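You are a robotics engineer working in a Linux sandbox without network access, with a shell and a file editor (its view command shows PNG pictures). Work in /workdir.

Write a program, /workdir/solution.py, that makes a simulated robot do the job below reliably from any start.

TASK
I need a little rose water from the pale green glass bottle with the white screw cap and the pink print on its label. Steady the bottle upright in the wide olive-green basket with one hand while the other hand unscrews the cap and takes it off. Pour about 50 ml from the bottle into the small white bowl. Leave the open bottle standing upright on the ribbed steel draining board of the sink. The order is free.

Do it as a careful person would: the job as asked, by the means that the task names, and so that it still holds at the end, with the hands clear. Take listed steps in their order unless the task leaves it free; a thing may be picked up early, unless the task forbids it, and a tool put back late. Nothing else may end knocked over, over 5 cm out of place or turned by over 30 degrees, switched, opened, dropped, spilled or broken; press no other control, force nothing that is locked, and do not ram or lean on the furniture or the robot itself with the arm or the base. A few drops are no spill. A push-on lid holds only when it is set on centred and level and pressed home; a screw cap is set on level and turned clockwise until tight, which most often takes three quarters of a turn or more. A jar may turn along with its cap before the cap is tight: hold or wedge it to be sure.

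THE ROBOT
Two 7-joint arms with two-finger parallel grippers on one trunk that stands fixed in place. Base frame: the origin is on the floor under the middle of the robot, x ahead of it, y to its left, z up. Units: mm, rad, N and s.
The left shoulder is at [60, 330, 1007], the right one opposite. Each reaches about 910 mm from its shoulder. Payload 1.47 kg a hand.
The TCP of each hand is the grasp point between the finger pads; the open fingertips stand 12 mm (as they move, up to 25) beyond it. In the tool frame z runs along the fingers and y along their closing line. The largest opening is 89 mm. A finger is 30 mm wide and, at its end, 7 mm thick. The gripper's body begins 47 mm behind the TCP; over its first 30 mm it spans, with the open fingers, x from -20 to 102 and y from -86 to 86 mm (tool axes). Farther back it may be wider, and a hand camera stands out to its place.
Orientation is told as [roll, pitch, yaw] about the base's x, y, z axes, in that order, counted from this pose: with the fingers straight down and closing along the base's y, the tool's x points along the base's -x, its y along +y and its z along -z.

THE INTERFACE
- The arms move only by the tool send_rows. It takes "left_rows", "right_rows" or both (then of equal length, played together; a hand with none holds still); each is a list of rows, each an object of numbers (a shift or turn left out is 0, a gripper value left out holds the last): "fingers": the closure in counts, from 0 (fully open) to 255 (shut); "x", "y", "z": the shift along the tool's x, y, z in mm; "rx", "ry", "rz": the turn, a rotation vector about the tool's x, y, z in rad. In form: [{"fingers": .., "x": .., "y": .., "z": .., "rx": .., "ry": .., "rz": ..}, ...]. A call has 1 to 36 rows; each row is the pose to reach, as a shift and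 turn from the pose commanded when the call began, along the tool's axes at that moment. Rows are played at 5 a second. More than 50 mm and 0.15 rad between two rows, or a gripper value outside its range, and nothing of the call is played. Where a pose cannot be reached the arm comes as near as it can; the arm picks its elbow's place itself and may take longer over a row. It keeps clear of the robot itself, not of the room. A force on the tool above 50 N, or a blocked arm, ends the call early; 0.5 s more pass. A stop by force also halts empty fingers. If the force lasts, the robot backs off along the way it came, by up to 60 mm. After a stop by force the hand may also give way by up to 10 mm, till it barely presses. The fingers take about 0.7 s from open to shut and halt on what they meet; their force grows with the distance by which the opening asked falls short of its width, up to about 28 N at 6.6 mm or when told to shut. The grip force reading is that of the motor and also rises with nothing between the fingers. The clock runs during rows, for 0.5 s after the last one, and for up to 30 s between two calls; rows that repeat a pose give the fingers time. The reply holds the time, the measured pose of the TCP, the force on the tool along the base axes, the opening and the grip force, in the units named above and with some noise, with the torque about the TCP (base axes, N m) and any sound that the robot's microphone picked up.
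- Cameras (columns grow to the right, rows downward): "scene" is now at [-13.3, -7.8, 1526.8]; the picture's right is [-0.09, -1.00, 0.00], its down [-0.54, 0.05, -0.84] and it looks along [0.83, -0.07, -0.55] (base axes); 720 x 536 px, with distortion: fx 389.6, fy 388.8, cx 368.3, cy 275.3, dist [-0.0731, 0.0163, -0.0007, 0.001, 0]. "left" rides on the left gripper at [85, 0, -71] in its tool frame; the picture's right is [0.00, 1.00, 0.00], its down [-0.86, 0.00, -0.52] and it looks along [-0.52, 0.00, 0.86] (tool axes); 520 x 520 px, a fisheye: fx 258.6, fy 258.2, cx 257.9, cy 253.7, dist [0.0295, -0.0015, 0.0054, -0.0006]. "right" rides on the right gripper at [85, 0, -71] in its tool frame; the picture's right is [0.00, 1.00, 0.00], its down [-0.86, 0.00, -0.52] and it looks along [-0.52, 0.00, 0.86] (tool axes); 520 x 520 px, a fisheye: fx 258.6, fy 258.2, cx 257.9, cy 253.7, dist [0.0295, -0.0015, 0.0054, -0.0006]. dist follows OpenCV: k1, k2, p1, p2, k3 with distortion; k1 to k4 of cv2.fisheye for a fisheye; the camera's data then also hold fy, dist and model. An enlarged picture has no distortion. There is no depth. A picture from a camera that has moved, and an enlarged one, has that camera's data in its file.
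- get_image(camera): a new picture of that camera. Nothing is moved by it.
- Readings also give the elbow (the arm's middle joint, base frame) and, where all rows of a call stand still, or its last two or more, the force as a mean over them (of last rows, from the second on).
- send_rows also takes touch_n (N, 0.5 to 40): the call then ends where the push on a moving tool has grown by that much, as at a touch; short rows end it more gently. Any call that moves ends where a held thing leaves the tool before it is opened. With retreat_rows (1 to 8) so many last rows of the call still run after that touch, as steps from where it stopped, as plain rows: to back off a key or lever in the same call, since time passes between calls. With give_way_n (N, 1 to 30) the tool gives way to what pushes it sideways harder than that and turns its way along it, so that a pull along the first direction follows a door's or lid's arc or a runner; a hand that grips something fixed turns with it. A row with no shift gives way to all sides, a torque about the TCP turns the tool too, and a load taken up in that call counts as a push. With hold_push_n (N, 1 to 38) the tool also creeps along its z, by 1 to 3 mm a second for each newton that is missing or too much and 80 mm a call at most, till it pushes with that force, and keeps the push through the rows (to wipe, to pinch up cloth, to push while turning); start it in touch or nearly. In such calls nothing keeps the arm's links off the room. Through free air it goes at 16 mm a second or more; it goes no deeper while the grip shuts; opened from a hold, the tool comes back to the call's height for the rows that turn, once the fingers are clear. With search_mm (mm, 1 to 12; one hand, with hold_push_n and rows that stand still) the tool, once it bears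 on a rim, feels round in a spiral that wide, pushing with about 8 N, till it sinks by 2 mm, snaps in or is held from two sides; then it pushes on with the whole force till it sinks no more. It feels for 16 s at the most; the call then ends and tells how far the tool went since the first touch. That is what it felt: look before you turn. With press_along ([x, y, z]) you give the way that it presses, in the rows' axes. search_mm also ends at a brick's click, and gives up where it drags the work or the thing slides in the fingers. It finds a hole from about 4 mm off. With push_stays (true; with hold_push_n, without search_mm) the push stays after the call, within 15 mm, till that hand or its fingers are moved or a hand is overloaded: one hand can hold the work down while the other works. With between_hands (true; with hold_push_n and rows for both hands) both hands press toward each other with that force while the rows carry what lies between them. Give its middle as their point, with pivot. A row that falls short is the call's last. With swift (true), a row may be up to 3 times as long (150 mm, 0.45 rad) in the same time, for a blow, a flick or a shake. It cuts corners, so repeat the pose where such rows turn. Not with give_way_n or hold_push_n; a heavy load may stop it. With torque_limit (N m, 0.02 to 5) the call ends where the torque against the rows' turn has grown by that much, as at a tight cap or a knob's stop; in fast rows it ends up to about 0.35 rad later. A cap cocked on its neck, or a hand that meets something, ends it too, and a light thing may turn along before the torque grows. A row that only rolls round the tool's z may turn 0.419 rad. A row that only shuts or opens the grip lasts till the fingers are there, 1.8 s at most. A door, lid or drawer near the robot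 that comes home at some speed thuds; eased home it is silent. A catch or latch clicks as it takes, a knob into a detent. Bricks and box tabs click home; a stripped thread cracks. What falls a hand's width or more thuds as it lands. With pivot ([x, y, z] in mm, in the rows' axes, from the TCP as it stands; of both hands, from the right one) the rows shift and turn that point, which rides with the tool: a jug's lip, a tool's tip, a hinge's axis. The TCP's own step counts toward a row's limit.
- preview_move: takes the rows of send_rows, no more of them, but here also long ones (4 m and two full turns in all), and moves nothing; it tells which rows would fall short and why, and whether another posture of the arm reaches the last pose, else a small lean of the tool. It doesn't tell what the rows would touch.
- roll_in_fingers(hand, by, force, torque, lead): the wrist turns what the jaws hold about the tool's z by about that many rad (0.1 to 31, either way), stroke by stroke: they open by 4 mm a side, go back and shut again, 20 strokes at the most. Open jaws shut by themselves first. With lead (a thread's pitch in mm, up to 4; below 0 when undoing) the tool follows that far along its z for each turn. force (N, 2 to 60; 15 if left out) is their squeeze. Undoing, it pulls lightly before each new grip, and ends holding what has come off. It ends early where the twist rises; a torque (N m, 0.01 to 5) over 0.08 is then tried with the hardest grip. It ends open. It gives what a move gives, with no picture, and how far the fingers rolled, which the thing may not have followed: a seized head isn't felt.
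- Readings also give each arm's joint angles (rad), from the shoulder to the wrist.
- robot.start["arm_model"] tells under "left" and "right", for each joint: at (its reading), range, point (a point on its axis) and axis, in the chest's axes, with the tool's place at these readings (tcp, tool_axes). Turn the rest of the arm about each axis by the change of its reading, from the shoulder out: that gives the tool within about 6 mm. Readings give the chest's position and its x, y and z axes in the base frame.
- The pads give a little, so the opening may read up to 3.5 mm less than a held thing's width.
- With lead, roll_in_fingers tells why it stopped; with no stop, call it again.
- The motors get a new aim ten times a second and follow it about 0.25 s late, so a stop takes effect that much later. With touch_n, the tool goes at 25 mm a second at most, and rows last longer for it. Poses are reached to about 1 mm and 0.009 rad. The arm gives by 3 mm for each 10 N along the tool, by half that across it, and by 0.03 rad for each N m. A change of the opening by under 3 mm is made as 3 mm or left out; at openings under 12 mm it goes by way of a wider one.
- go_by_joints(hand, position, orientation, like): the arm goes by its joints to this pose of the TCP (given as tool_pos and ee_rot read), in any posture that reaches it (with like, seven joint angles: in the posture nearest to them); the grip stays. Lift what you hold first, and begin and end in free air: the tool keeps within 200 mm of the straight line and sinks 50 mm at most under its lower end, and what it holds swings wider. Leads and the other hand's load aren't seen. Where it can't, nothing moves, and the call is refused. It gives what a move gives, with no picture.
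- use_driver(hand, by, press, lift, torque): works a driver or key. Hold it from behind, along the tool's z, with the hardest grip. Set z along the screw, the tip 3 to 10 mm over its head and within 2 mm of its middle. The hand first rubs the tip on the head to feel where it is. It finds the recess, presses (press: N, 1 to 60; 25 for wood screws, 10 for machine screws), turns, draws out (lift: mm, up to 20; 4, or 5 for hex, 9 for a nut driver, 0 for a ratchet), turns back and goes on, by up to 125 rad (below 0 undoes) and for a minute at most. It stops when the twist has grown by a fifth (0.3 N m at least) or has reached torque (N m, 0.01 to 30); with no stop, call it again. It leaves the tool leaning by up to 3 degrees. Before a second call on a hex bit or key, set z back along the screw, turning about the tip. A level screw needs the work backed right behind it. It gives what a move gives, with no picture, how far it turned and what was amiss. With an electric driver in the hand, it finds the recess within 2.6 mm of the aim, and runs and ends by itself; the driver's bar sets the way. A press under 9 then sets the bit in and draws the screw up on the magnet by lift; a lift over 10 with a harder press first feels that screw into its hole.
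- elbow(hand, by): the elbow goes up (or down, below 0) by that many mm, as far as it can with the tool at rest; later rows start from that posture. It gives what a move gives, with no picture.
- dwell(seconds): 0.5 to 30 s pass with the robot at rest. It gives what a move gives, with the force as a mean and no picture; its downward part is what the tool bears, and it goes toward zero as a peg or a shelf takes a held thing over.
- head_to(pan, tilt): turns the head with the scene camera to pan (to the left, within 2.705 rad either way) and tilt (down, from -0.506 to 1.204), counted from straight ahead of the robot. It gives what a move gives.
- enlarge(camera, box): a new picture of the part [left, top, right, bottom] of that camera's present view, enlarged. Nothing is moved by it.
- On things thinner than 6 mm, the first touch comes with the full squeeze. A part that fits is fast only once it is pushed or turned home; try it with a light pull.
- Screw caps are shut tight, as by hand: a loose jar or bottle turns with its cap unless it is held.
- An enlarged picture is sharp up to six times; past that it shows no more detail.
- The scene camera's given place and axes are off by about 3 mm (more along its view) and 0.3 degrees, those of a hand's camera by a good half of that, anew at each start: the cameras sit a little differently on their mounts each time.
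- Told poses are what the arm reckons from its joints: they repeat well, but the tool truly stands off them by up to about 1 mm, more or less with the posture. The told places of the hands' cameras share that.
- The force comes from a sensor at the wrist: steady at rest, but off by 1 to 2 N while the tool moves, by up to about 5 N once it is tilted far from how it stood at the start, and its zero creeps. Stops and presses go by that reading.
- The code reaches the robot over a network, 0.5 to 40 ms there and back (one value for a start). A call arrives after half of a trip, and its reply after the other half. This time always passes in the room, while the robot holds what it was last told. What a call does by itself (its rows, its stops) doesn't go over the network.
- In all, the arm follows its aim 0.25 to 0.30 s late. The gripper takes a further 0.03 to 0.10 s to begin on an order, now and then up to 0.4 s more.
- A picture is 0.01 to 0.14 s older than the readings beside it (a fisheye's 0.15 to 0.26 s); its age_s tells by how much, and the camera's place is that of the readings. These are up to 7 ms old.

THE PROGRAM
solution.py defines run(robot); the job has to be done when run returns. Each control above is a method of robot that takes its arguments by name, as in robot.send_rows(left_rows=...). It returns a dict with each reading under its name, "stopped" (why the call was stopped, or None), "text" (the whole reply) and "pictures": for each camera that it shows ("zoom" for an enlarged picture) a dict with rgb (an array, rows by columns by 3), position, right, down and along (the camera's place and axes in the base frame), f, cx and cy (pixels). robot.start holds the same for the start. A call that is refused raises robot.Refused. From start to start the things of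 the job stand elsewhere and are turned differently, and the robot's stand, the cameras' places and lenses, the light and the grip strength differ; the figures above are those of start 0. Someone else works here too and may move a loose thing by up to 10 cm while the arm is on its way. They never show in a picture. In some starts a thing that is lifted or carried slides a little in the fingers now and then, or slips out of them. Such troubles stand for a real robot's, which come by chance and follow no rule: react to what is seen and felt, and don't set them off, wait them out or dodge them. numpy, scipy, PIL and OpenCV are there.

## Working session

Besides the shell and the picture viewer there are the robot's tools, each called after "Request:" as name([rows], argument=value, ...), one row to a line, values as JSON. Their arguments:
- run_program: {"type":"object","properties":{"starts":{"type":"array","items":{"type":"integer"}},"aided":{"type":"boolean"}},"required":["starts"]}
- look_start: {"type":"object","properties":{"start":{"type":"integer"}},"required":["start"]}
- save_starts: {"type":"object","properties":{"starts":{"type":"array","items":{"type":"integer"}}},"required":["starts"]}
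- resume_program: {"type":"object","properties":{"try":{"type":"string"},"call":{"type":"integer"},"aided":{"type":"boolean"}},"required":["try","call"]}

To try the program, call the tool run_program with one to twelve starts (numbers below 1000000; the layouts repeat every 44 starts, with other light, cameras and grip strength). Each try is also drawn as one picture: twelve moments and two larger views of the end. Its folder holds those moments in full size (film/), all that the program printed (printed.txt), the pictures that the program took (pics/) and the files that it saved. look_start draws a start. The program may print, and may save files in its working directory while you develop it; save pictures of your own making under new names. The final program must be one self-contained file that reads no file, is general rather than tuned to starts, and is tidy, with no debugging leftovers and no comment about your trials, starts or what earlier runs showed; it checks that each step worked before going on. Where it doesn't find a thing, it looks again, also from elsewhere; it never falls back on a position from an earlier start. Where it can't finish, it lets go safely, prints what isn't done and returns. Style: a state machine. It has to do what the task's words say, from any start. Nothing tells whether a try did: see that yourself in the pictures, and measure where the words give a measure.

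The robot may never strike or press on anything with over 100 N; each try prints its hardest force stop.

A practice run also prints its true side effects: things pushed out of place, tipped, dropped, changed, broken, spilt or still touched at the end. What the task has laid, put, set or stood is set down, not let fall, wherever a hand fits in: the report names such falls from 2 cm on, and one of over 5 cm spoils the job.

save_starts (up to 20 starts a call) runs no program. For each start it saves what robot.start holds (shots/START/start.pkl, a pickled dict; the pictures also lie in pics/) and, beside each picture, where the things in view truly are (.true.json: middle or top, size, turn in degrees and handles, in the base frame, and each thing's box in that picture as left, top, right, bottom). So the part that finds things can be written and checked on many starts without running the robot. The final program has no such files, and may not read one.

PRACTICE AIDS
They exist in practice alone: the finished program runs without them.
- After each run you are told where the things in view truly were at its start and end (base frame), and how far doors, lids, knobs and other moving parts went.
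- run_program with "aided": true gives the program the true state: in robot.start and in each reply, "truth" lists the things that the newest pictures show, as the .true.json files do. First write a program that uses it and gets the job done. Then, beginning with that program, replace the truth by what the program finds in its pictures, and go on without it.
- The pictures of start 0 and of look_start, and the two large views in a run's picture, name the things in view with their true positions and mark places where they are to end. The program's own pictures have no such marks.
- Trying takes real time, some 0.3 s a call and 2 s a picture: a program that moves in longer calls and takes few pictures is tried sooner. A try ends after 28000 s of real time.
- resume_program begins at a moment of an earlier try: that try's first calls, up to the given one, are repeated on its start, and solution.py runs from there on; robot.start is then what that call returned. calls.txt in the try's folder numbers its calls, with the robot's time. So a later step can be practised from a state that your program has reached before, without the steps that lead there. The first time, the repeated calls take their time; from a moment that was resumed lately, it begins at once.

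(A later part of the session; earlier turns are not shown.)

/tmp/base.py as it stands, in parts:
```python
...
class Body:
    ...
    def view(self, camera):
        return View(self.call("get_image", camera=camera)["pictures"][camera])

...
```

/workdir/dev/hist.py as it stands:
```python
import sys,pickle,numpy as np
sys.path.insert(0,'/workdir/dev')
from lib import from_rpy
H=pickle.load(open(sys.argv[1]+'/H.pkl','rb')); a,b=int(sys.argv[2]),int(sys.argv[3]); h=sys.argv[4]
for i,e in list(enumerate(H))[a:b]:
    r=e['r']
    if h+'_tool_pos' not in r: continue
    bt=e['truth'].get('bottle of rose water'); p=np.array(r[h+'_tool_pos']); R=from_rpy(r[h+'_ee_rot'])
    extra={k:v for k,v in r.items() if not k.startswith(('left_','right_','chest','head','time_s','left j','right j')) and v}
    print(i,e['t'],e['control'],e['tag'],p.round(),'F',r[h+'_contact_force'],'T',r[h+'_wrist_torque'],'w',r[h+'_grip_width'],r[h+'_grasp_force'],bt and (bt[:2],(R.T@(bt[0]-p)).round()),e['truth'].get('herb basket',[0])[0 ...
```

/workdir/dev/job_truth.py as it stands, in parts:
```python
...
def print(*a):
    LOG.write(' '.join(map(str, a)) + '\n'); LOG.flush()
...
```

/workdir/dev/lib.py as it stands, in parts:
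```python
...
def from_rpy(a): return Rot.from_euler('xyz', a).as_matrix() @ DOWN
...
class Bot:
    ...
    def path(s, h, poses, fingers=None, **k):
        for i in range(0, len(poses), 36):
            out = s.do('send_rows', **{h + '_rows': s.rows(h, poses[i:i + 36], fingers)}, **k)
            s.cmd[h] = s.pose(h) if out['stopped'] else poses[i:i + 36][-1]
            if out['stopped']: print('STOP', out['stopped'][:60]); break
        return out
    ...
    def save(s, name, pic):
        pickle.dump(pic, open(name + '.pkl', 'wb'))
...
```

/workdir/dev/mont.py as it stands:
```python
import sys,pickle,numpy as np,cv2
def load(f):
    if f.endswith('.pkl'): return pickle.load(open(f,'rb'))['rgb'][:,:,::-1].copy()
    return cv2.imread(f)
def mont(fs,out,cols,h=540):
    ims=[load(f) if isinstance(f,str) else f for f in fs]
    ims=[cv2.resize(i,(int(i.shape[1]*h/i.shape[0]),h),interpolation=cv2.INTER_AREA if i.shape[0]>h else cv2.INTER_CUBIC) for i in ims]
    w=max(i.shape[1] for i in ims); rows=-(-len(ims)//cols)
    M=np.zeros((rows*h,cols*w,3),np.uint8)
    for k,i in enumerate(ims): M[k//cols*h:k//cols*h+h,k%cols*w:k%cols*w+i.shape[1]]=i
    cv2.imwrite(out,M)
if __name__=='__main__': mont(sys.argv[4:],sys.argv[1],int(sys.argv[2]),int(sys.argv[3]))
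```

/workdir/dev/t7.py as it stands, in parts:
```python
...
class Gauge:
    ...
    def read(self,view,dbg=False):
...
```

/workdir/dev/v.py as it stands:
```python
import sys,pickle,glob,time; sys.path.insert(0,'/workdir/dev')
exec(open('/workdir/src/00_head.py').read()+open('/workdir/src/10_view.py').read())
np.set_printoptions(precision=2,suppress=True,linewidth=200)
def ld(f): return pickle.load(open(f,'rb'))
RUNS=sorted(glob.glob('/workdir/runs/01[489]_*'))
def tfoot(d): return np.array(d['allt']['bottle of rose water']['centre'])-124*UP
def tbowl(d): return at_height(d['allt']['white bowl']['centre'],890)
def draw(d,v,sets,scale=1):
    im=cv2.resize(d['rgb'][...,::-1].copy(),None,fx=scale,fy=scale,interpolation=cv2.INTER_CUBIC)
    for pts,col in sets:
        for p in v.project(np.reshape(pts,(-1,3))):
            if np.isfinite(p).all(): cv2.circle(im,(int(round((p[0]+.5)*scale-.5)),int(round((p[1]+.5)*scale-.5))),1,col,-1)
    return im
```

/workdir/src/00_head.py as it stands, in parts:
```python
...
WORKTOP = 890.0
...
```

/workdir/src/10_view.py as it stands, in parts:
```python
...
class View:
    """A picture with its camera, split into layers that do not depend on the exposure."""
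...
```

View /tmp/m1.png

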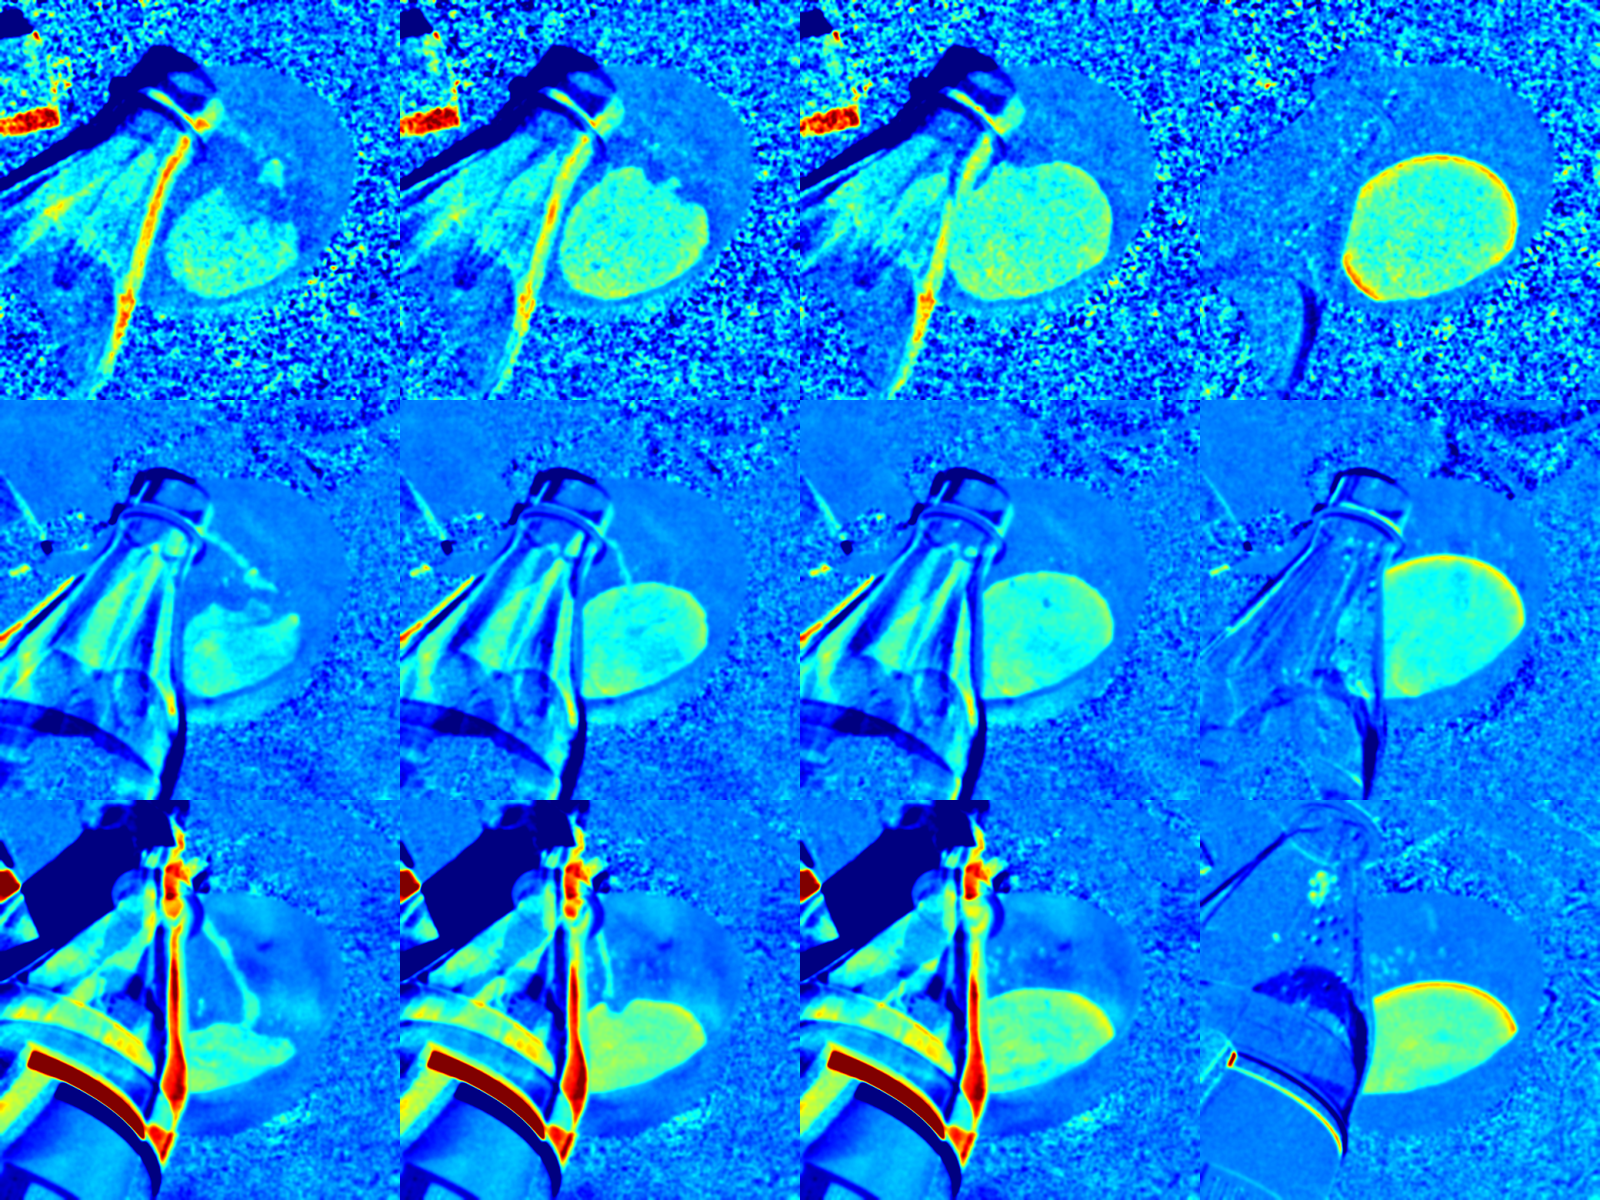

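```bash
cd /workdir; for s in 10 13; do python3 dev/hist.py runs/019_start$s -10 1000 right | cut -c1-330; echo; done; python3 - <<'EOF'
import pickle,glob,numpy as np,sys
sys.path.insert(0,'/workdir/dev')
from lib import from_rpy
for r in sorted(glob.glob('/workdir/runs/019_*')):
    H=pickle.load(open(r+'/H.pkl','rb')); out=[]
    for e in H:
        q=e['r']; bt=e['truth'].get('bottle of rose water')
        if 'left_tool_pos' in q and bt and q['left_grip_width']<75 and e['tag'][0] in 'deqf':
            s=(tuple((from_rpy(q['left_ee_rot']).T@(bt[0]-np.array(q['left_tool_pos']))).round().astype(int).tolist()),bt[1])
            if not out or np.abs(np.subtract(s[0],out[-1][0])).max()>1: out.append((*s,e['tag']))
    print(r[-7:],out,'last',out[-1], 'force',[e['r']['left_grasp_force'] for e in H if e['tag']=='d2' and 'left_grasp_force' in e['r']][:1])
EOF
```

```text
122 147.6 send_rows g75 [ 804.  -60. 1008.] F [0.0, -0.1, 0.2] T [-0.01, 0.02, 0.03] w 88.8 0.0 (([807.0, -58.0, 1018.0], 0), array([10., -1.,  1.])) [810.0, -60.0, 929.0] {}
124 148.7 dwell g0 [ 804.  -60. 1008.] F [-0.1, 0.0, 0.3] T [-0.01, 0.03, 0.02] w 88.8 0.1 (([807.0, -58.0, 1018.0], 0), array([10., -1.,  1.])) [810.0, -60.0, 929.0] {}
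125 150.4 send_rows g0 [ 804.  -60. 1008.] F [1.6, 0.6, 0.4] T [-0.03, -0.06, 0.0] w 66.8 28.0 (([807.0, -58.0, 1018.0], 0), array([10., -0.,  1.])) [810.0, -60.0, 929.0] {}
127 152.6 send_rows ggrip [ 805.  -60. 1108.] F [-0.1, -0.1, -8.3] T [-0.02, 0.05, 0.02] w 66.8 28.2 (([808.0, -58.0, 1076.0], 0), array([-30.,  -0.,  11.])) [810.0, -60.0, 929.0] {}
128 153.6 dwell ggrip [ 805.  -60. 1107.] F [0.0, 0.2, -8.5] T [-0.01, 0.03, -0.01] w 66.8 28.4 (([808.0, -58.0, 1075.0], 0), array([-30.,   0.,  12.])) [810.0, -60.0, 929.0] {}
129 157.4 send_rows ggrip [ 779. -311. 1049.] F [-1.6, 1.7, 12.6] T [-0.04, 0.11, 0.04] w 66.8 28.2 (([782.0, -311.0, 1018.0], 0), array([-30.,   0.,  11.])) [787.0, -247.0, 929.0] {}
130 158.2 send_rows ggrip [ 778. -311. 1049.] F [2.4, 2.1, 29.9] T [0.15, -0.09, -0.12] w 66.8 27.1 (([782.0, -311.0, 1018.0], 0), array([-30.,   0.,  10.])) [787.0, -247.0, 929.0] {}

103 136.3 send_rows g75 [ 754.   -9. 1006.] F [-0.7, -1.3, -1.3] T [0.13, -0.2, 0.12] w 88.7 0.1 (([758.0, -7.0, 1018.0], 0), array([12.,  0.,  1.])) [760.0, -10.0, 929.0] {}
105 137.3 dwell g0 [ 754.   -9. 1006.] F [-0.7, -1.5, -1.2] T [0.14, -0.19, 0.15] w 88.7 0.0 (([758.0, -7.0, 1018.0], 0), array([12.,  0.,  1.])) [760.0, -10.0, 929.0] {}
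106 139.0 send_rows g0 [ 755.   -9. 1007.] F [-0.4, -1.6, -0.9] T [0.07, -0.01, 0.16] w 67.3 27.9 (([758.0, -8.0, 1018.0], 0), array([12.,  0.,  0.])) [760.0, -10.0, 929.0] {}
108 141.1 send_rows ggrip [ 754.   -9. 1106.] F [-0.8, -1.4, -1.6] T [0.08, -0.28, 0.18] w 40.5 28.1 (([757.0, -7.0, 1018.0], 0), array([-85.,  -0.,  24.])) [760.0, -10.0, 929.0] {'stopped': 'stopped in row 8 (right hand): the held thing left the tool; the commanded pose is now the measured one', 'stopped in row 8 (right hand)'
109 143.1 send_rows ggrip [ 756.   -8. 1106.] F [-0.9, -1.5, -2.1] T [0.16, -0.23, 0.18] w 40.5 27.3 (([758.0, -6.0, 1018.0], 1), array([-85.,  -1.,  24.])) [760.0, -10.0, 929.0] {}
110 144.1 dwell ggrip [ 756.   -8. 1106.] F [-0.8, -1.3, -2.6] T [0.17, -0.23, 0.17] w 40.5 27.4 (([758.0, -6.0, 1018.0], 1), array([-85.,  -1.,  24.])) [760.0, -10.0, 929.0] {}
111 147.7 send_rows ggrip [ 728. -266. 1104.] F [-2.2, 1.2, 2.1] T [0.58, -0.01, 0.24] w 40.8 27.6 (([741.0, -245.0, 1019.0], 18), array([-81., -12.,  33.])) [773.0, -148.0, 929.0] {'stopped': 'stopped in row 16 (right hand): the force on the tool passed its limit at 55 N (the readings are from after the stop); the commanded pos
112 149.0 send_rows ggrip [ 731. -269. 1097.] F [0.1, 0.4, -2.3] T [0.55, -0.37, 0.24] w 44.5 27.8 (([742.0, -249.0, 1019.0], 20), array([-76., -11.,  27.])) [773.0, -149.0, 929.0] {'stopped': 'stopped in row 5 (right hand): the force on the tool passed its limit at 60 N (the readings are from after the stop); the commanded pose

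start10 [((12, 0, 0), 0, 'd0'), ((10, 0, 1), 1, 'q1')] last ((10, 0, 1), 1, 'q1') force [27.9]
start11 [((12, 0, 0), 0, 'd0'), ((10, -1, 0), 85, 'e60'), ((5, 0, -2), 7, 'q1'), ((1, 0, -2), 9, 'f0')] last ((1, 0, -2), 9, 'f0') force [26.1]
start12 [((11, 1, 0), 0, 'd0')] last ((11, 1, 0), 0, 'd0') force [27.9]
start13 [((11, 0, 0), 0, 'd0'), ((9, 1, 1), 1, 'q1')] last ((9, 1, 1), 1, 'q1') force [27.8]
_start2 [((12, -1, 0), 0, 'd0')] last ((12, -1, 0), 0, 'd0') force [27.9]
start28 [((11, 0, 0), 0, 'd0'), ((9, 0, 0), 0, 'q1')] last ((9, 0, 0), 0, 'q1') force [27.4]
_start3 [((11, 1, 0), 0, 'd0')] last ((11, 1, 0), 0, 'd0') force [27.6]
_start5 [((12, -1, 0), 0, 'd0'), ((12, 1, 0), 0, 'f0')] last ((12, 1, 0), 0, 'f0') force [27.6]
_start6 [((12, 0, 0), 0, 'd0')] last ((12, 0, 0), 0, 'd0') force [27.7]
_start7 [((11, 1, 1), 0, 'd0')] last ((11, 1, 1), 0, 'd0') force [27.8]
_start8 [((12, 0, 0), 0, 'd0'), ((8, -1, 0), 1, 'd2'), ((7, 1, 0), 84, 'e60'), ((8, -1, 0), 61, 'q0'), ((3, -1, -1), 5, 'q1'), ((4, 1, 0), 5, 'q1')] last ((4, 1, 0), 5, 'q1') force [23.5]
_start9 [((11, -1, 0), 0, 'd0'), ((13, -1, 0), 92, 'e84'), ((11, -1, 0), 1, 'q1')] last ((11, -1, 0), 1, 'q1') force [27.7]
```

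```bash
cd /workdir; ls shots | tr '\n' ' '; ls shots/5 shots/5/pics; python3 - <<'EOF'
import json,glob,numpy as np,pickle
f=glob.glob('/workdir/shots/5/pics/*scene.true.json')[0]; print(open(f).read()[:1800].replace('\n','').replace('  ',''))
for s in range(32):
    f=glob.glob('/workdir/shots/%d/pics/*scene.true.json'%s)
    if not f: continue
    T=json.load(open(f[0])); T=T if isinstance(T,list) else T.get('things',T)
    T={t['name']:t for t in T}; C=np.array(T['herb basket']['centre'])[:2]
    print(s,C,np.array(T['white bowl']['centre'])[:2]-C if 'white bowl' in T else None,[(k[:6],(np.array(t['centre'])[:2]-C).tolist()) for k,t in T.items() if 'centre' in t and k not in('herb basket','white bowl','lid')][:3])
EOF
cat dev/lib.py | head -80
```

```text
0 1 10 11 12 13 14 15 16 17 18 19 2 20 21 22 23 24 25 26 27 28 29 3 30 31 4 5 6 7 8 9 shots/5:
pics
start.pkl

shots/5/pics:
000_left.json
000_left.png
000_left.true.json
000_right.json
000_right.png
000_right.true.json
000_scene.json
000_scene.png
000_scene.true.json
{"time_s": 0.0, "things": [{"name": "bottle of rose water", "centre": [710.0, -60.0, 1018.0], "size": [68.0, 68.0, 248.0], "yaw": -90.0, "tilt": 0, "foot_top_z": [894.0, 1142.0], "box": [347, 237, 374, 320]}, {"name": "white bowl", "centre": [645.0, 272.0, 920.0], "size": [110.0, 95.0, 61.0], "yaw": 91.0, "tilt": 0, "foot_top_z": [890.0, 951.0], "box": [205, 305, 251, 345]}, {"name": "draining board", "top": [690.0, -200.0, 890.0], "size": [400.0, 200.0], "yaw": -90.0}, {"name": "lid", "centre": [710.0, -60.0, 1137.0], "size": [32.0, 32.0, 16.0], "yaw": -90.0, "tilt": 0, "foot_top_z": [1129.0, 1145.0], "box": [353, 227, 366, 239]}]}
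import numpy as np, cv2, pickle, time
from scipy.spatial.transform import Rotation as Rot
np.set_printoptions(precision=3, suppress=True, linewidth=160)
DOWN = np.diag([-1.0, 1.0, -1.0])
Z = np.array([0, 0, 1.0])
def unit(v):
    v = np.asarray(v, float); return v / np.linalg.norm(v)
def turn(v): return Rot.from_rotvec(v).as_matrix()
def rotvec(R): return Rot.from_matrix(R).as_rotvec()
def from_rpy(a): return Rot.from_euler('xyz', a).as_matrix() @ DOWN
def to_rpy(R):
    import warnings
    with warnings.catch_warnings():
        warnings.simplefilter('ignore')
        return Rot.from_matrix(R @ DOWN).as_euler('xyz')
def side(yaw, dip):
    """camera up; fingers point along yaw, dipped by dip (deg)"""
    y, d = np.radians(yaw), np.radians(dip)
    z = np.array([np.cos(y) * np.cos(d), np.sin(y) * np.cos(d), -np.sin(d)])
    yy = np.array([np.sin(y), -np.cos(y), 0])
    return np.column_stack([np.cross(yy, z), yy, z])
class Arm:
    def __init__(s, start, hand):
        m = start['arm_model'][hand]
        s.at = np.array(m['at']); s.rng = np.array(m['range'])
        c = np.array(start['chest position'], float)
        s.pt = np.array(m['point']) + c; s.ax = np.array([unit(a) for a in m['axis']])
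        s.tcp = np.array(m['tcp']) + c; s.R = Rot.from_matrix(np.array(m['tool_axes']).T).as_matrix()
    def fk(s, q):
        R = np.eye(3); t = np.zeros(3); P = []; A = []
        Rs = Rot.from_rotvec(s.ax * (q - s.at)[:, None]).as_matrix()
        for i in range(7):
            P.append(R @ s.pt[i] + t); A.append(R @ s.ax[i])
            t = R @ (s.pt[i] - Rs[i] @ s.pt[i]) + t; R = R @ Rs[i]
        return R @ s.tcp + t, R @ s.R, np.array(P), np.array(A)
    def ik(s, p, R, q, n=100, pull=None):
        q = np.array(q, float)
        for k in range(n):
            pp, RR, P, A = s.fk(q)
            e = np.r_[(p - pp) / 300, rotvec(R @ RR.T)]
            if np.linalg.norm(e) < 3e-4 and (pull is None or k > 30): return q, True
            J = np.vstack([np.cross(A, pp - P).T / 300, A.T])
            Ji = J.T @ np.linalg.inv(J @ J.T + 1e-3 * np.eye(6))
            d = Ji @ e
            if pull is not None and k <= 30: d += (np.eye(7) - np.linalg.pinv(J) @ J) @ (pull - q) * 0.3
            d *= min(1, 0.3 / (np.abs(d).max() + 1e-9))
            q = np.clip(q + d, s.rng[:, 0] + 0.03, s.rng[:, 1] - 0.03)
        return q, False
MODEL = {'arm_model': {'left': {'at': [0.69272, -0.23684, 0.00454, 1.21859, 0.0014, 2.1595, -2.44398], 'range': [[-3.05433, 3.05433], [-2.02458, 2.05949], [-3.05433, 3.05433], [-0.05236, 3.15905], [-3.05433, 3.05433], [-1.65806, 3.10669], [-3.05433, 3.05433]], 'point': [[60.0, 330.0, 0.0], [60.0, 330.0, 0.0], [7.1, 373.9, 284.8], [46.2, 341.1, 297.1], [231.4, 185.7, 551.9], [231.4, 185.7, 551.9], [289.6, 136.8, 454.9]], 'axis': [[0.0, 0.0, -1.0], [0.6386, 0.7695, 0.0], [0.1805, -0.1498, -0.9721], [0.642, 0.7667, 0.0011], [-0.6371, 0.5343, -0.5555], [0.6427, 0.7662, -0.0001], [-0.0001, 0.0003, 1.0]], 'slides': [False, False, False, False, False, False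, False], 'tcp': [289.7, 136.8, 305.1], 'tool_axes': [[-1.0, 0.0004, -0.0001], [0.0004, 1.0, -0.0003], [0.0001, -0.0003, -1.0]]}, 'right': {'at': [1.29277, -0.39305, -0.52238, 1.49941, -0.20874, 1.97903, -2.42391], 'range': [[-3.05433, 3.05433], [-2.02458, 2.05949], [-3.05433, 3.05433], [-0.05236, 3.15905], [-3.05433, 3.05433], [-1.65806, 3.10669], [-3.05433, 3.05433]], 'point': [[60.0, -330.0, 0.0], [60.0, -330.0, 0.0], [29.2, -437.9, 270.7], [65.9, -404.7, 288.1], [290.3, -229.5, 493.6], [290.3, -229.5, 493.6], [347.4, -179.3, 396.6]], 'axis': [[0.0, 0.0, 1.0], [-0.9616, 0.2745, 0.0], [-0.1052, -0.3683, 0.9237], [-0.7068, 0.6811, 0.1911], [0.6903, 0.605, 0.3969], [-0.6594, 0.7518, 0.0009], [-0.0007, 0.0006, -1.0]], 'slides': [False, False, False, False, False, False, False], 'tcp': [347.3, -179.2, 246.8], 'tool_axes': [[-1.0, -0.0023, 0.0007], [-0.0023, 1.0, 0.0006], [-0.0007, 0.0006, -1.0]]}}, 'chest position': [-0.0, 0.0, 1007.0]}
class Bot:
    def __init__(s, robot):
        s.r = robot; s.last = robot.start; s.arm = {}
        st = robot.start if 'arm_model' in robot.start else MODEL
        s.cmd = {h: s.pose(h) for h in ('left', 'right')}
        if st: s.arm = {h: Arm(st, h) for h in ('left', 'right')}
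        s.n = 0
    def do(s, name, **k):
        out = getattr(s.r, name)(**k)
        if 'left_tool_pos' in out: s.last = out
        return out
    def pose(s, h): return np.array(s.last[h + '_tool_pos'], float), from_rpy(s.last[h + '_ee_rot'])
    def q(s, h): return np.array(s.last[h + '_joint angles'])
    def rows(s, h, poses, fingers=None):
        p0, R0 = s.cmd[h]; out = []
        for p, R in poses:
            d = R0.T @ (p - p0); w = rotvec(R0.T @ R)
            r = dict(zip(('x', 'y', 'z', 'rx', 'ry', 'rz'), map(float, np.r_[d, w])))
            if fingers is not None: r['fingers'] = fingers
            out.append(r)
        return out
    def line(s, a, b, step=30, ang=0.1):
        w = rotvec(b[1] @ a[1].T)
        n = max(1, int(np.ceil(max(np.linalg.norm(b[0] - a[0]) / step, np.linalg.norm(w) / ang))))
        return [(a[0] + (b[0] - a[0]) * t, turn(w * t) @ a[1]) for t in np.arange(1, n + 1) / n]
    def path(s, h, poses, fingers=None, **k):
        for i in range(0, len(poses), 36):
            out = s.do('send_rows', **{h + '_rows': s.rows(h, poses[i:i + 36], fingers)}, **k)
            s.cmd[h] = s.pose(h) if out['stopped'] else poses[i:i + 36][-1]
            if out['stopped']: print('STOP', out['stopped'][:60]); break
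        return outTraceback (most recent call last):
  File "<stdin>", line 7, in <module>
KeyError: 'herb basket'
```

```bash
cd /workdir; python3 - <<'EOF'
import json,glob,numpy as np,pickle
L=[]
for s in range(32):
    T={}
    for f in glob.glob('/workdir/shots/%d/pics/*.true.json'%s): T.update({t['name']:t for t in json.load(open(f))['things']})
    C=np.array(T['bottle of rose water']['centre'])[:2]
    W=np.array(T['white bowl']['centre'])[:2] if 'white bowl' in T else np.full(2,np.nan)
    L.append((s,*C,*W)); print(s,C.astype(int).tolist(),(W-C).tolist(),end=' | ')
np.save('/workdir/dev/layouts.npy',L)
d=pickle.load(open('runs/019_start5/h1_right.pkl','rb')); print({k:(v.get('centre'),v.get('size')) for k,v in d['allt'].items()})
EOF
cat dev/k8.py; sed -n 80,140p dev/lib.py; python3 dev/mont.py /tmp/m1.png 3 600 runs/019_start28/film/* 
```

```text
0 [760, -60] [-33.0, 320.0] | 1 [810, -110] [84.0, 265.0] | 2 [760, -60] [38.0, 291.0] | 3 [710, -60] [142.0, 307.0] | 4 [810, -60] [139.0, 266.0] | 5 [710, -60] [-65.0, 332.0] | 6 [710, -10] [169.0, 246.0] | 7 [760, -60] [116.0, 256.0] | 8 [760, -60] [157.0, 304.0] | 9 [810, -110] [-111.0, 260.0] | 10 [810, -60] [22.0, 310.0] | 11 [760, -110] [101.0, 276.0] | 12 [760, -60] [88.0, 246.0] | 13 [760, -10] [-32.0, 325.0] | 14 [760, -110] [10.0, 280.0] | 15 [760, -110] [29.0, 297.0] | 16 [710, -60] [-76.0, 290.0] | 17 [760, -110] [22.0, 259.0] | 18 [810, -60] [-94.0, 278.0] | 19 [710, -110] [-108.0, 270.0] | 20 [760, -110] [106.0, 248.0] | 21 [760, -60] [-77.0, 264.0] | 22 [710, -60] [-63.0, 243.0] | 23 [810, -60] [-71.0, 307.0] | 24 [810, -10] [-105.0, 248.0] | 25 [810, -10] [-103.0, 321.0] | 26 [760, -10] [38.0, 234.0] | 27 [710, -60] [-36.0, 240.0] | 28 [760, -60] [169.0, 317.0] | 29 [810, -60] [106.0, 300.0] | 30 [760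, -110] [66.0, 265.0] | 31 [760, -110] [-3.0, 302.0] | {'bottle of rose water': ([680.0, -309.0, 1014.0], [68.0, 68.0, 248.0]), 'white bowl': ([645.0, 272.0, 920.0], [110.0, 95.0, 61.0]), 'draining board': (None, [400.0, 200.0]), 'teapot lid': ([705.0, 493.0, 927.0], [84.0, 84.0, 40.0]), 'china teapot': ([704.0, 498.0, 868.0], [230.0, 128.0, 106.0]), 'steel kettle': ([902.0, 499.0, 905.0], [232.0, 176.0, 180.0]), 'detergent drawer': ([617.0, 194.0, 763.0], None), 'minute timer': ([576.0, 385.0, 690.0], None), 'back right burner knob': ([576.0, 470.0, 690.0], None), 'lid': ([761.0, -392.0, 898.0], [32.0, 32.0, 16.0]), 'herb basket': ([710.0, -60.0, 929.0], [300.0, 300.0, 77.0]), 'washer start key': ([550.0, -240.0, 755.0], None), 'tumbler': ([950.0, -228.0, 963.0], [70.0, 61.0, 105.0]), 'washer power key': ([550.0, -140.0, 755.0], None), 'programme dial': ([546.0, -10.0, 765.0], None), 'dish rack': ([980.0, -190.0, 1039.0], [347.0, 208.0, 299.0]), 'table mirror': ([1020.0, 180.0, 1027.0], [206.0, 84.0, 274.0]), 'plug of the gas range': ([1132.0, -40.0, 1210.0], [34.0, 34.0, 55.0]), 'cutlery cup': ([1030.0, -405.0, 945.0], [72.0, 64.0, 110.0])}
import sys; sys.path.insert(0,'dev')
from k5 import *
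C=np.array([760,-60,894.])
a=Arm(MODEL,'left'); R=from_side(yaw_of(C-SHOULDER['left'])-8,14); g=Pose(C+112*UP-3*R[:,2],R)
like=[-0.7,0.5,1.35,2.2,0.2,-0.5,-0.65]
for rp in (Pose(np.array([600,380,1130.]),from_side(-20,14)),Pose(np.array([560,330,1100.]),from_side(-30,14)),Pose(np.array([600,420,1100.]),from_side(0,14))):
    r=run(a,like,dense([shifted(g,150,60),rp])); print(r['Q'][-1],r['sv'],r['W'][-1],fk(a,r['Q'][-1])[2][3])
    q,ok,P,J=solve(a,np.array(like),rp,60); print('  direct',q,ok,P[3])
a=Arm(MODEL,'right'); like=[1.6,1.0,-1.9,1.8,1.8,1.0,-0.9]
R=from_side(21,30); g=Pose(C+255*UP,R)
for rp in (Pose(np.array([600,-380,1130.]),from_side(-10,14)),Pose(np.array([620,-420,1080.]),from_side(-15,14)),Pose(np.array([600,-350,1100.]),from_side(0,25))):
    r=run(a,like,dense([shifted(g,120,20),rp])); print(r['Q'][-1],r['sv'],r['W'][-1],fk(a,r['Q'][-1])[2][3])
    q,ok,P,J=solve(a,np.array(like),rp,60); print('  direct',q,ok,P[3])
    q0=np.array([1.293, -0.393, -0.522, 1.499, -0.209, 1.979, -2.424])
    print('  path',[fk(a,q0+t*(q-q0))[0].round().tolist() for t in np.linspace(0,1,7)])
        return out
    def move(s, h, p, R=None, step=30, ang=0.1, fingers=None, **k):
        a = s.cmd[h]
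        return s.path(h, s.line(a, (np.array(p, float), a[1] if R is None else R), step, ang), fingers, **k)
    def grip(s, h, f): return s.do('send_rows', **{h + '_rows': [{'fingers': f}]})
    def save(s, name, pic):
        pickle.dump(pic, open(name + '.pkl', 'wb'))
    def shot(s, cam, name, box=None):
        out = s.do('get_image', camera=cam) if box is None else s.do('enlarge', camera=cam, box=[int(b) for b in box])
        pic = out['pictures'][cam if box is None else 'zoom']
        s.save(name, pic); return pic
def project(pic, P):
    P = np.atleast_2d(np.asarray(P, float)) - pic['position']
    C = P @ np.array([pic['right'], pic['down'], pic['along']]).T
    K = np.array([[pic['f'], 0, pic['cx']], [0, pic.get('fy', pic['f']), pic['cy']], [0, 0, 1]])
    if pic.get('model') == 'fisheye':
        r = np.hypot(C[:, 0], C[:, 1]) + 1e-9; th = np.arctan2(r, C[:, 2]); k = pic['dist']
        d = th * (1 + k[0] * th**2 + k[1] * th**4 + k[2] * th**6 + k[3] * th**8)
        return C[:, :2] * (d / r)[:, None] * [K[0, 0], K[1, 1]] + K[:2, 2]
    return cv2.projectPoints(C, np.zeros(3), np.zeros(3), K, np.asarray(pic.get('dist', np.zeros(5)), float))[0][:, 0]
def ray(pic, uv):
    uv = np.atleast_2d(np.asarray(uv, float))
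    K = np.array([[pic['f'], 0, pic['cx']], [0, pic.get('fy', pic['f']), pic['cy']], [0, 0, 1]])
    if pic.get('model') == 'fisheye': n = cv2.fisheye.undistortPoints(uv[:, None], K, np.asarray(pic['dist'], float))[:, 0]
    else: n = cv2.undistortPoints(uv[:, None], K, np.asarray(pic.get('dist', np.zeros(5)), float))[:, 0]
    d = np.c_[n, np.ones(len(n))] @ np.array([pic['right'], pic['down'], pic['along']])
    return d / np.linalg.norm(d, axis=1)[:, None]
def on_z(pic, uv, z):
    d = ray(pic, uv); return pic['position'] + d * ((z - pic['position'][2]) / d[:, 2])[:, None]
def tri(*obs):
    A = np.zeros((3, 3)); b = np.zeros(3)
    for pic, uv in obs:
        d = ray(pic, uv)[0]; M = np.eye(3) - np.outer(d, d); A += M; b += M @ pic['position']
    return np.linalg.solve(A, b)
def box_at(pic, P, half):
    uv = project(pic, P)[0]; h = half * pic['f'] / np.linalg.norm(np.array(P) - pic['position'])
    return [uv[0] - h, uv[1] - h, uv[0] + h, uv[1] + h]
def rep(b, h, tag=''):
    o = b.last
    print(tag, o['time_s'], h[0], o[h+'_tool_pos'], 'F', o[h+'_contact_force'], o.get(h+'_mean force') or '', 'T', o[h+'_wrist_torque'], 'w', o[h+'_grip_width'], o[h+'_grasp_force'], 'q', np.round(o[h+'_joint angles'], 2).tolist(), o['stopped'] or '')
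def goj(b, h, p, R, seed):
    q, ok = b.arm[h].ik(np.array(p, float), R, np.array(seed, float))
    o = b.do('go_by_joints', hand=h, position=[float(x) for x in p], orientation=[float(x) for x in to_rpy(R)], like=[float(x) for x in q])
    b.cmd[h] = (np.array(p, float), R)
    print('asked', q.round(2), ok); rep(b, h, 'goj')
def truth(b, name):
    return next((t for t in b.last.get('truth', []) if t['name'].startswith(name)), None)

def look_at(eye, target):
    """tool pose whose camera sits at eye and looks at target, camera up"""
    d = np.array(target, float) - eye
    R = side(np.degrees(np.arctan2(d[1], d[0])), np.degrees(np.arctan2(-d[2], np.hypot(d[0], d[1]))) - 31.2)
    return np.array(eye, float) - R @ [85, 0, -71], R
def wg(b, tag, sec=2.0, h='left'):
    o = b.do('dwell', seconds=sec); print(tag, o['time_s'], o[h + '_mean force'], o[h + '_wrist_torque'], o[h + '_tool_pos'], o[h + '_grip_width'], [l for l in o['text'].split('\n') if 'sound' in l or 'hear' in l]); return np.array(o[h + '_mean force'])
```

```bash
cd /workdir/dev; cat > t8.py <<'EOF'
from v import *
import mont
def ribs(view,x,y):
    P=np.stack(np.meshgrid(x,y,[WORKTOP],indexing='ij'),-1)[:,:,0]
    b=view.read(P,1.0,'bright'); seen=np.isfinite(b); b=np.nan_to_num(b)
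    step=x[1]-x[0]
    line=b-ndimage.median_filter(b,(int(22/step)|1,1))
    along=np.abs(ndimage.gaussian_filter1d(line,8/step,axis=1))
    e=np.sqrt(np.minimum(along,0.25))
    wave=np.exp(2j*np.pi*x/35)[:,None]
    sm=lambda a:ndimage.gaussian_filter(a,(30/step,12/step))
    return b,e,np.abs(sm(e*wave))
ims=[]
for r in RUNS[1:9]:
    d=ld(r+'/a0_right.pkl'); v=View(d); C=tfoot(d)
    x=np.arange(500,1050,2.0); y=np.arange(-650,100,2.0)
    b,e,g=ribs(v,x,y); print(g.max().round(3),end=' ')
    for a,lo,hi in ((b,2.5,5.5),(g,0,0.1)):
        im=cv2.applyColorMap(np.clip((a-lo)/(hi-lo)*255,0,255).astype(np.uint8),cv2.COLORMAP_JET if a is g else cv2.COLORMAP_BONE)
        q=lambda p:(int((p[1]-y[0])/2),int((p[0]-x[0])/2))
        cv2.rectangle(im,q(C[:2]+[-120,-340]),q(C[:2]+[80,60]),(255,255,255),1); cv2.circle(im,q(C),75,(0,255,0),1)
        ims.append(im[::-1,::-1].copy())
mont.mont(ims,'/tmp/m1.png',4,350)
EOF
time python3 t8.py
```

```text
0.105 0.094 0.093 0.101 0.097 0.089 0.096 0.096 
real	0m0.922s
user	0m1.027s
sys	0m0.083s
```

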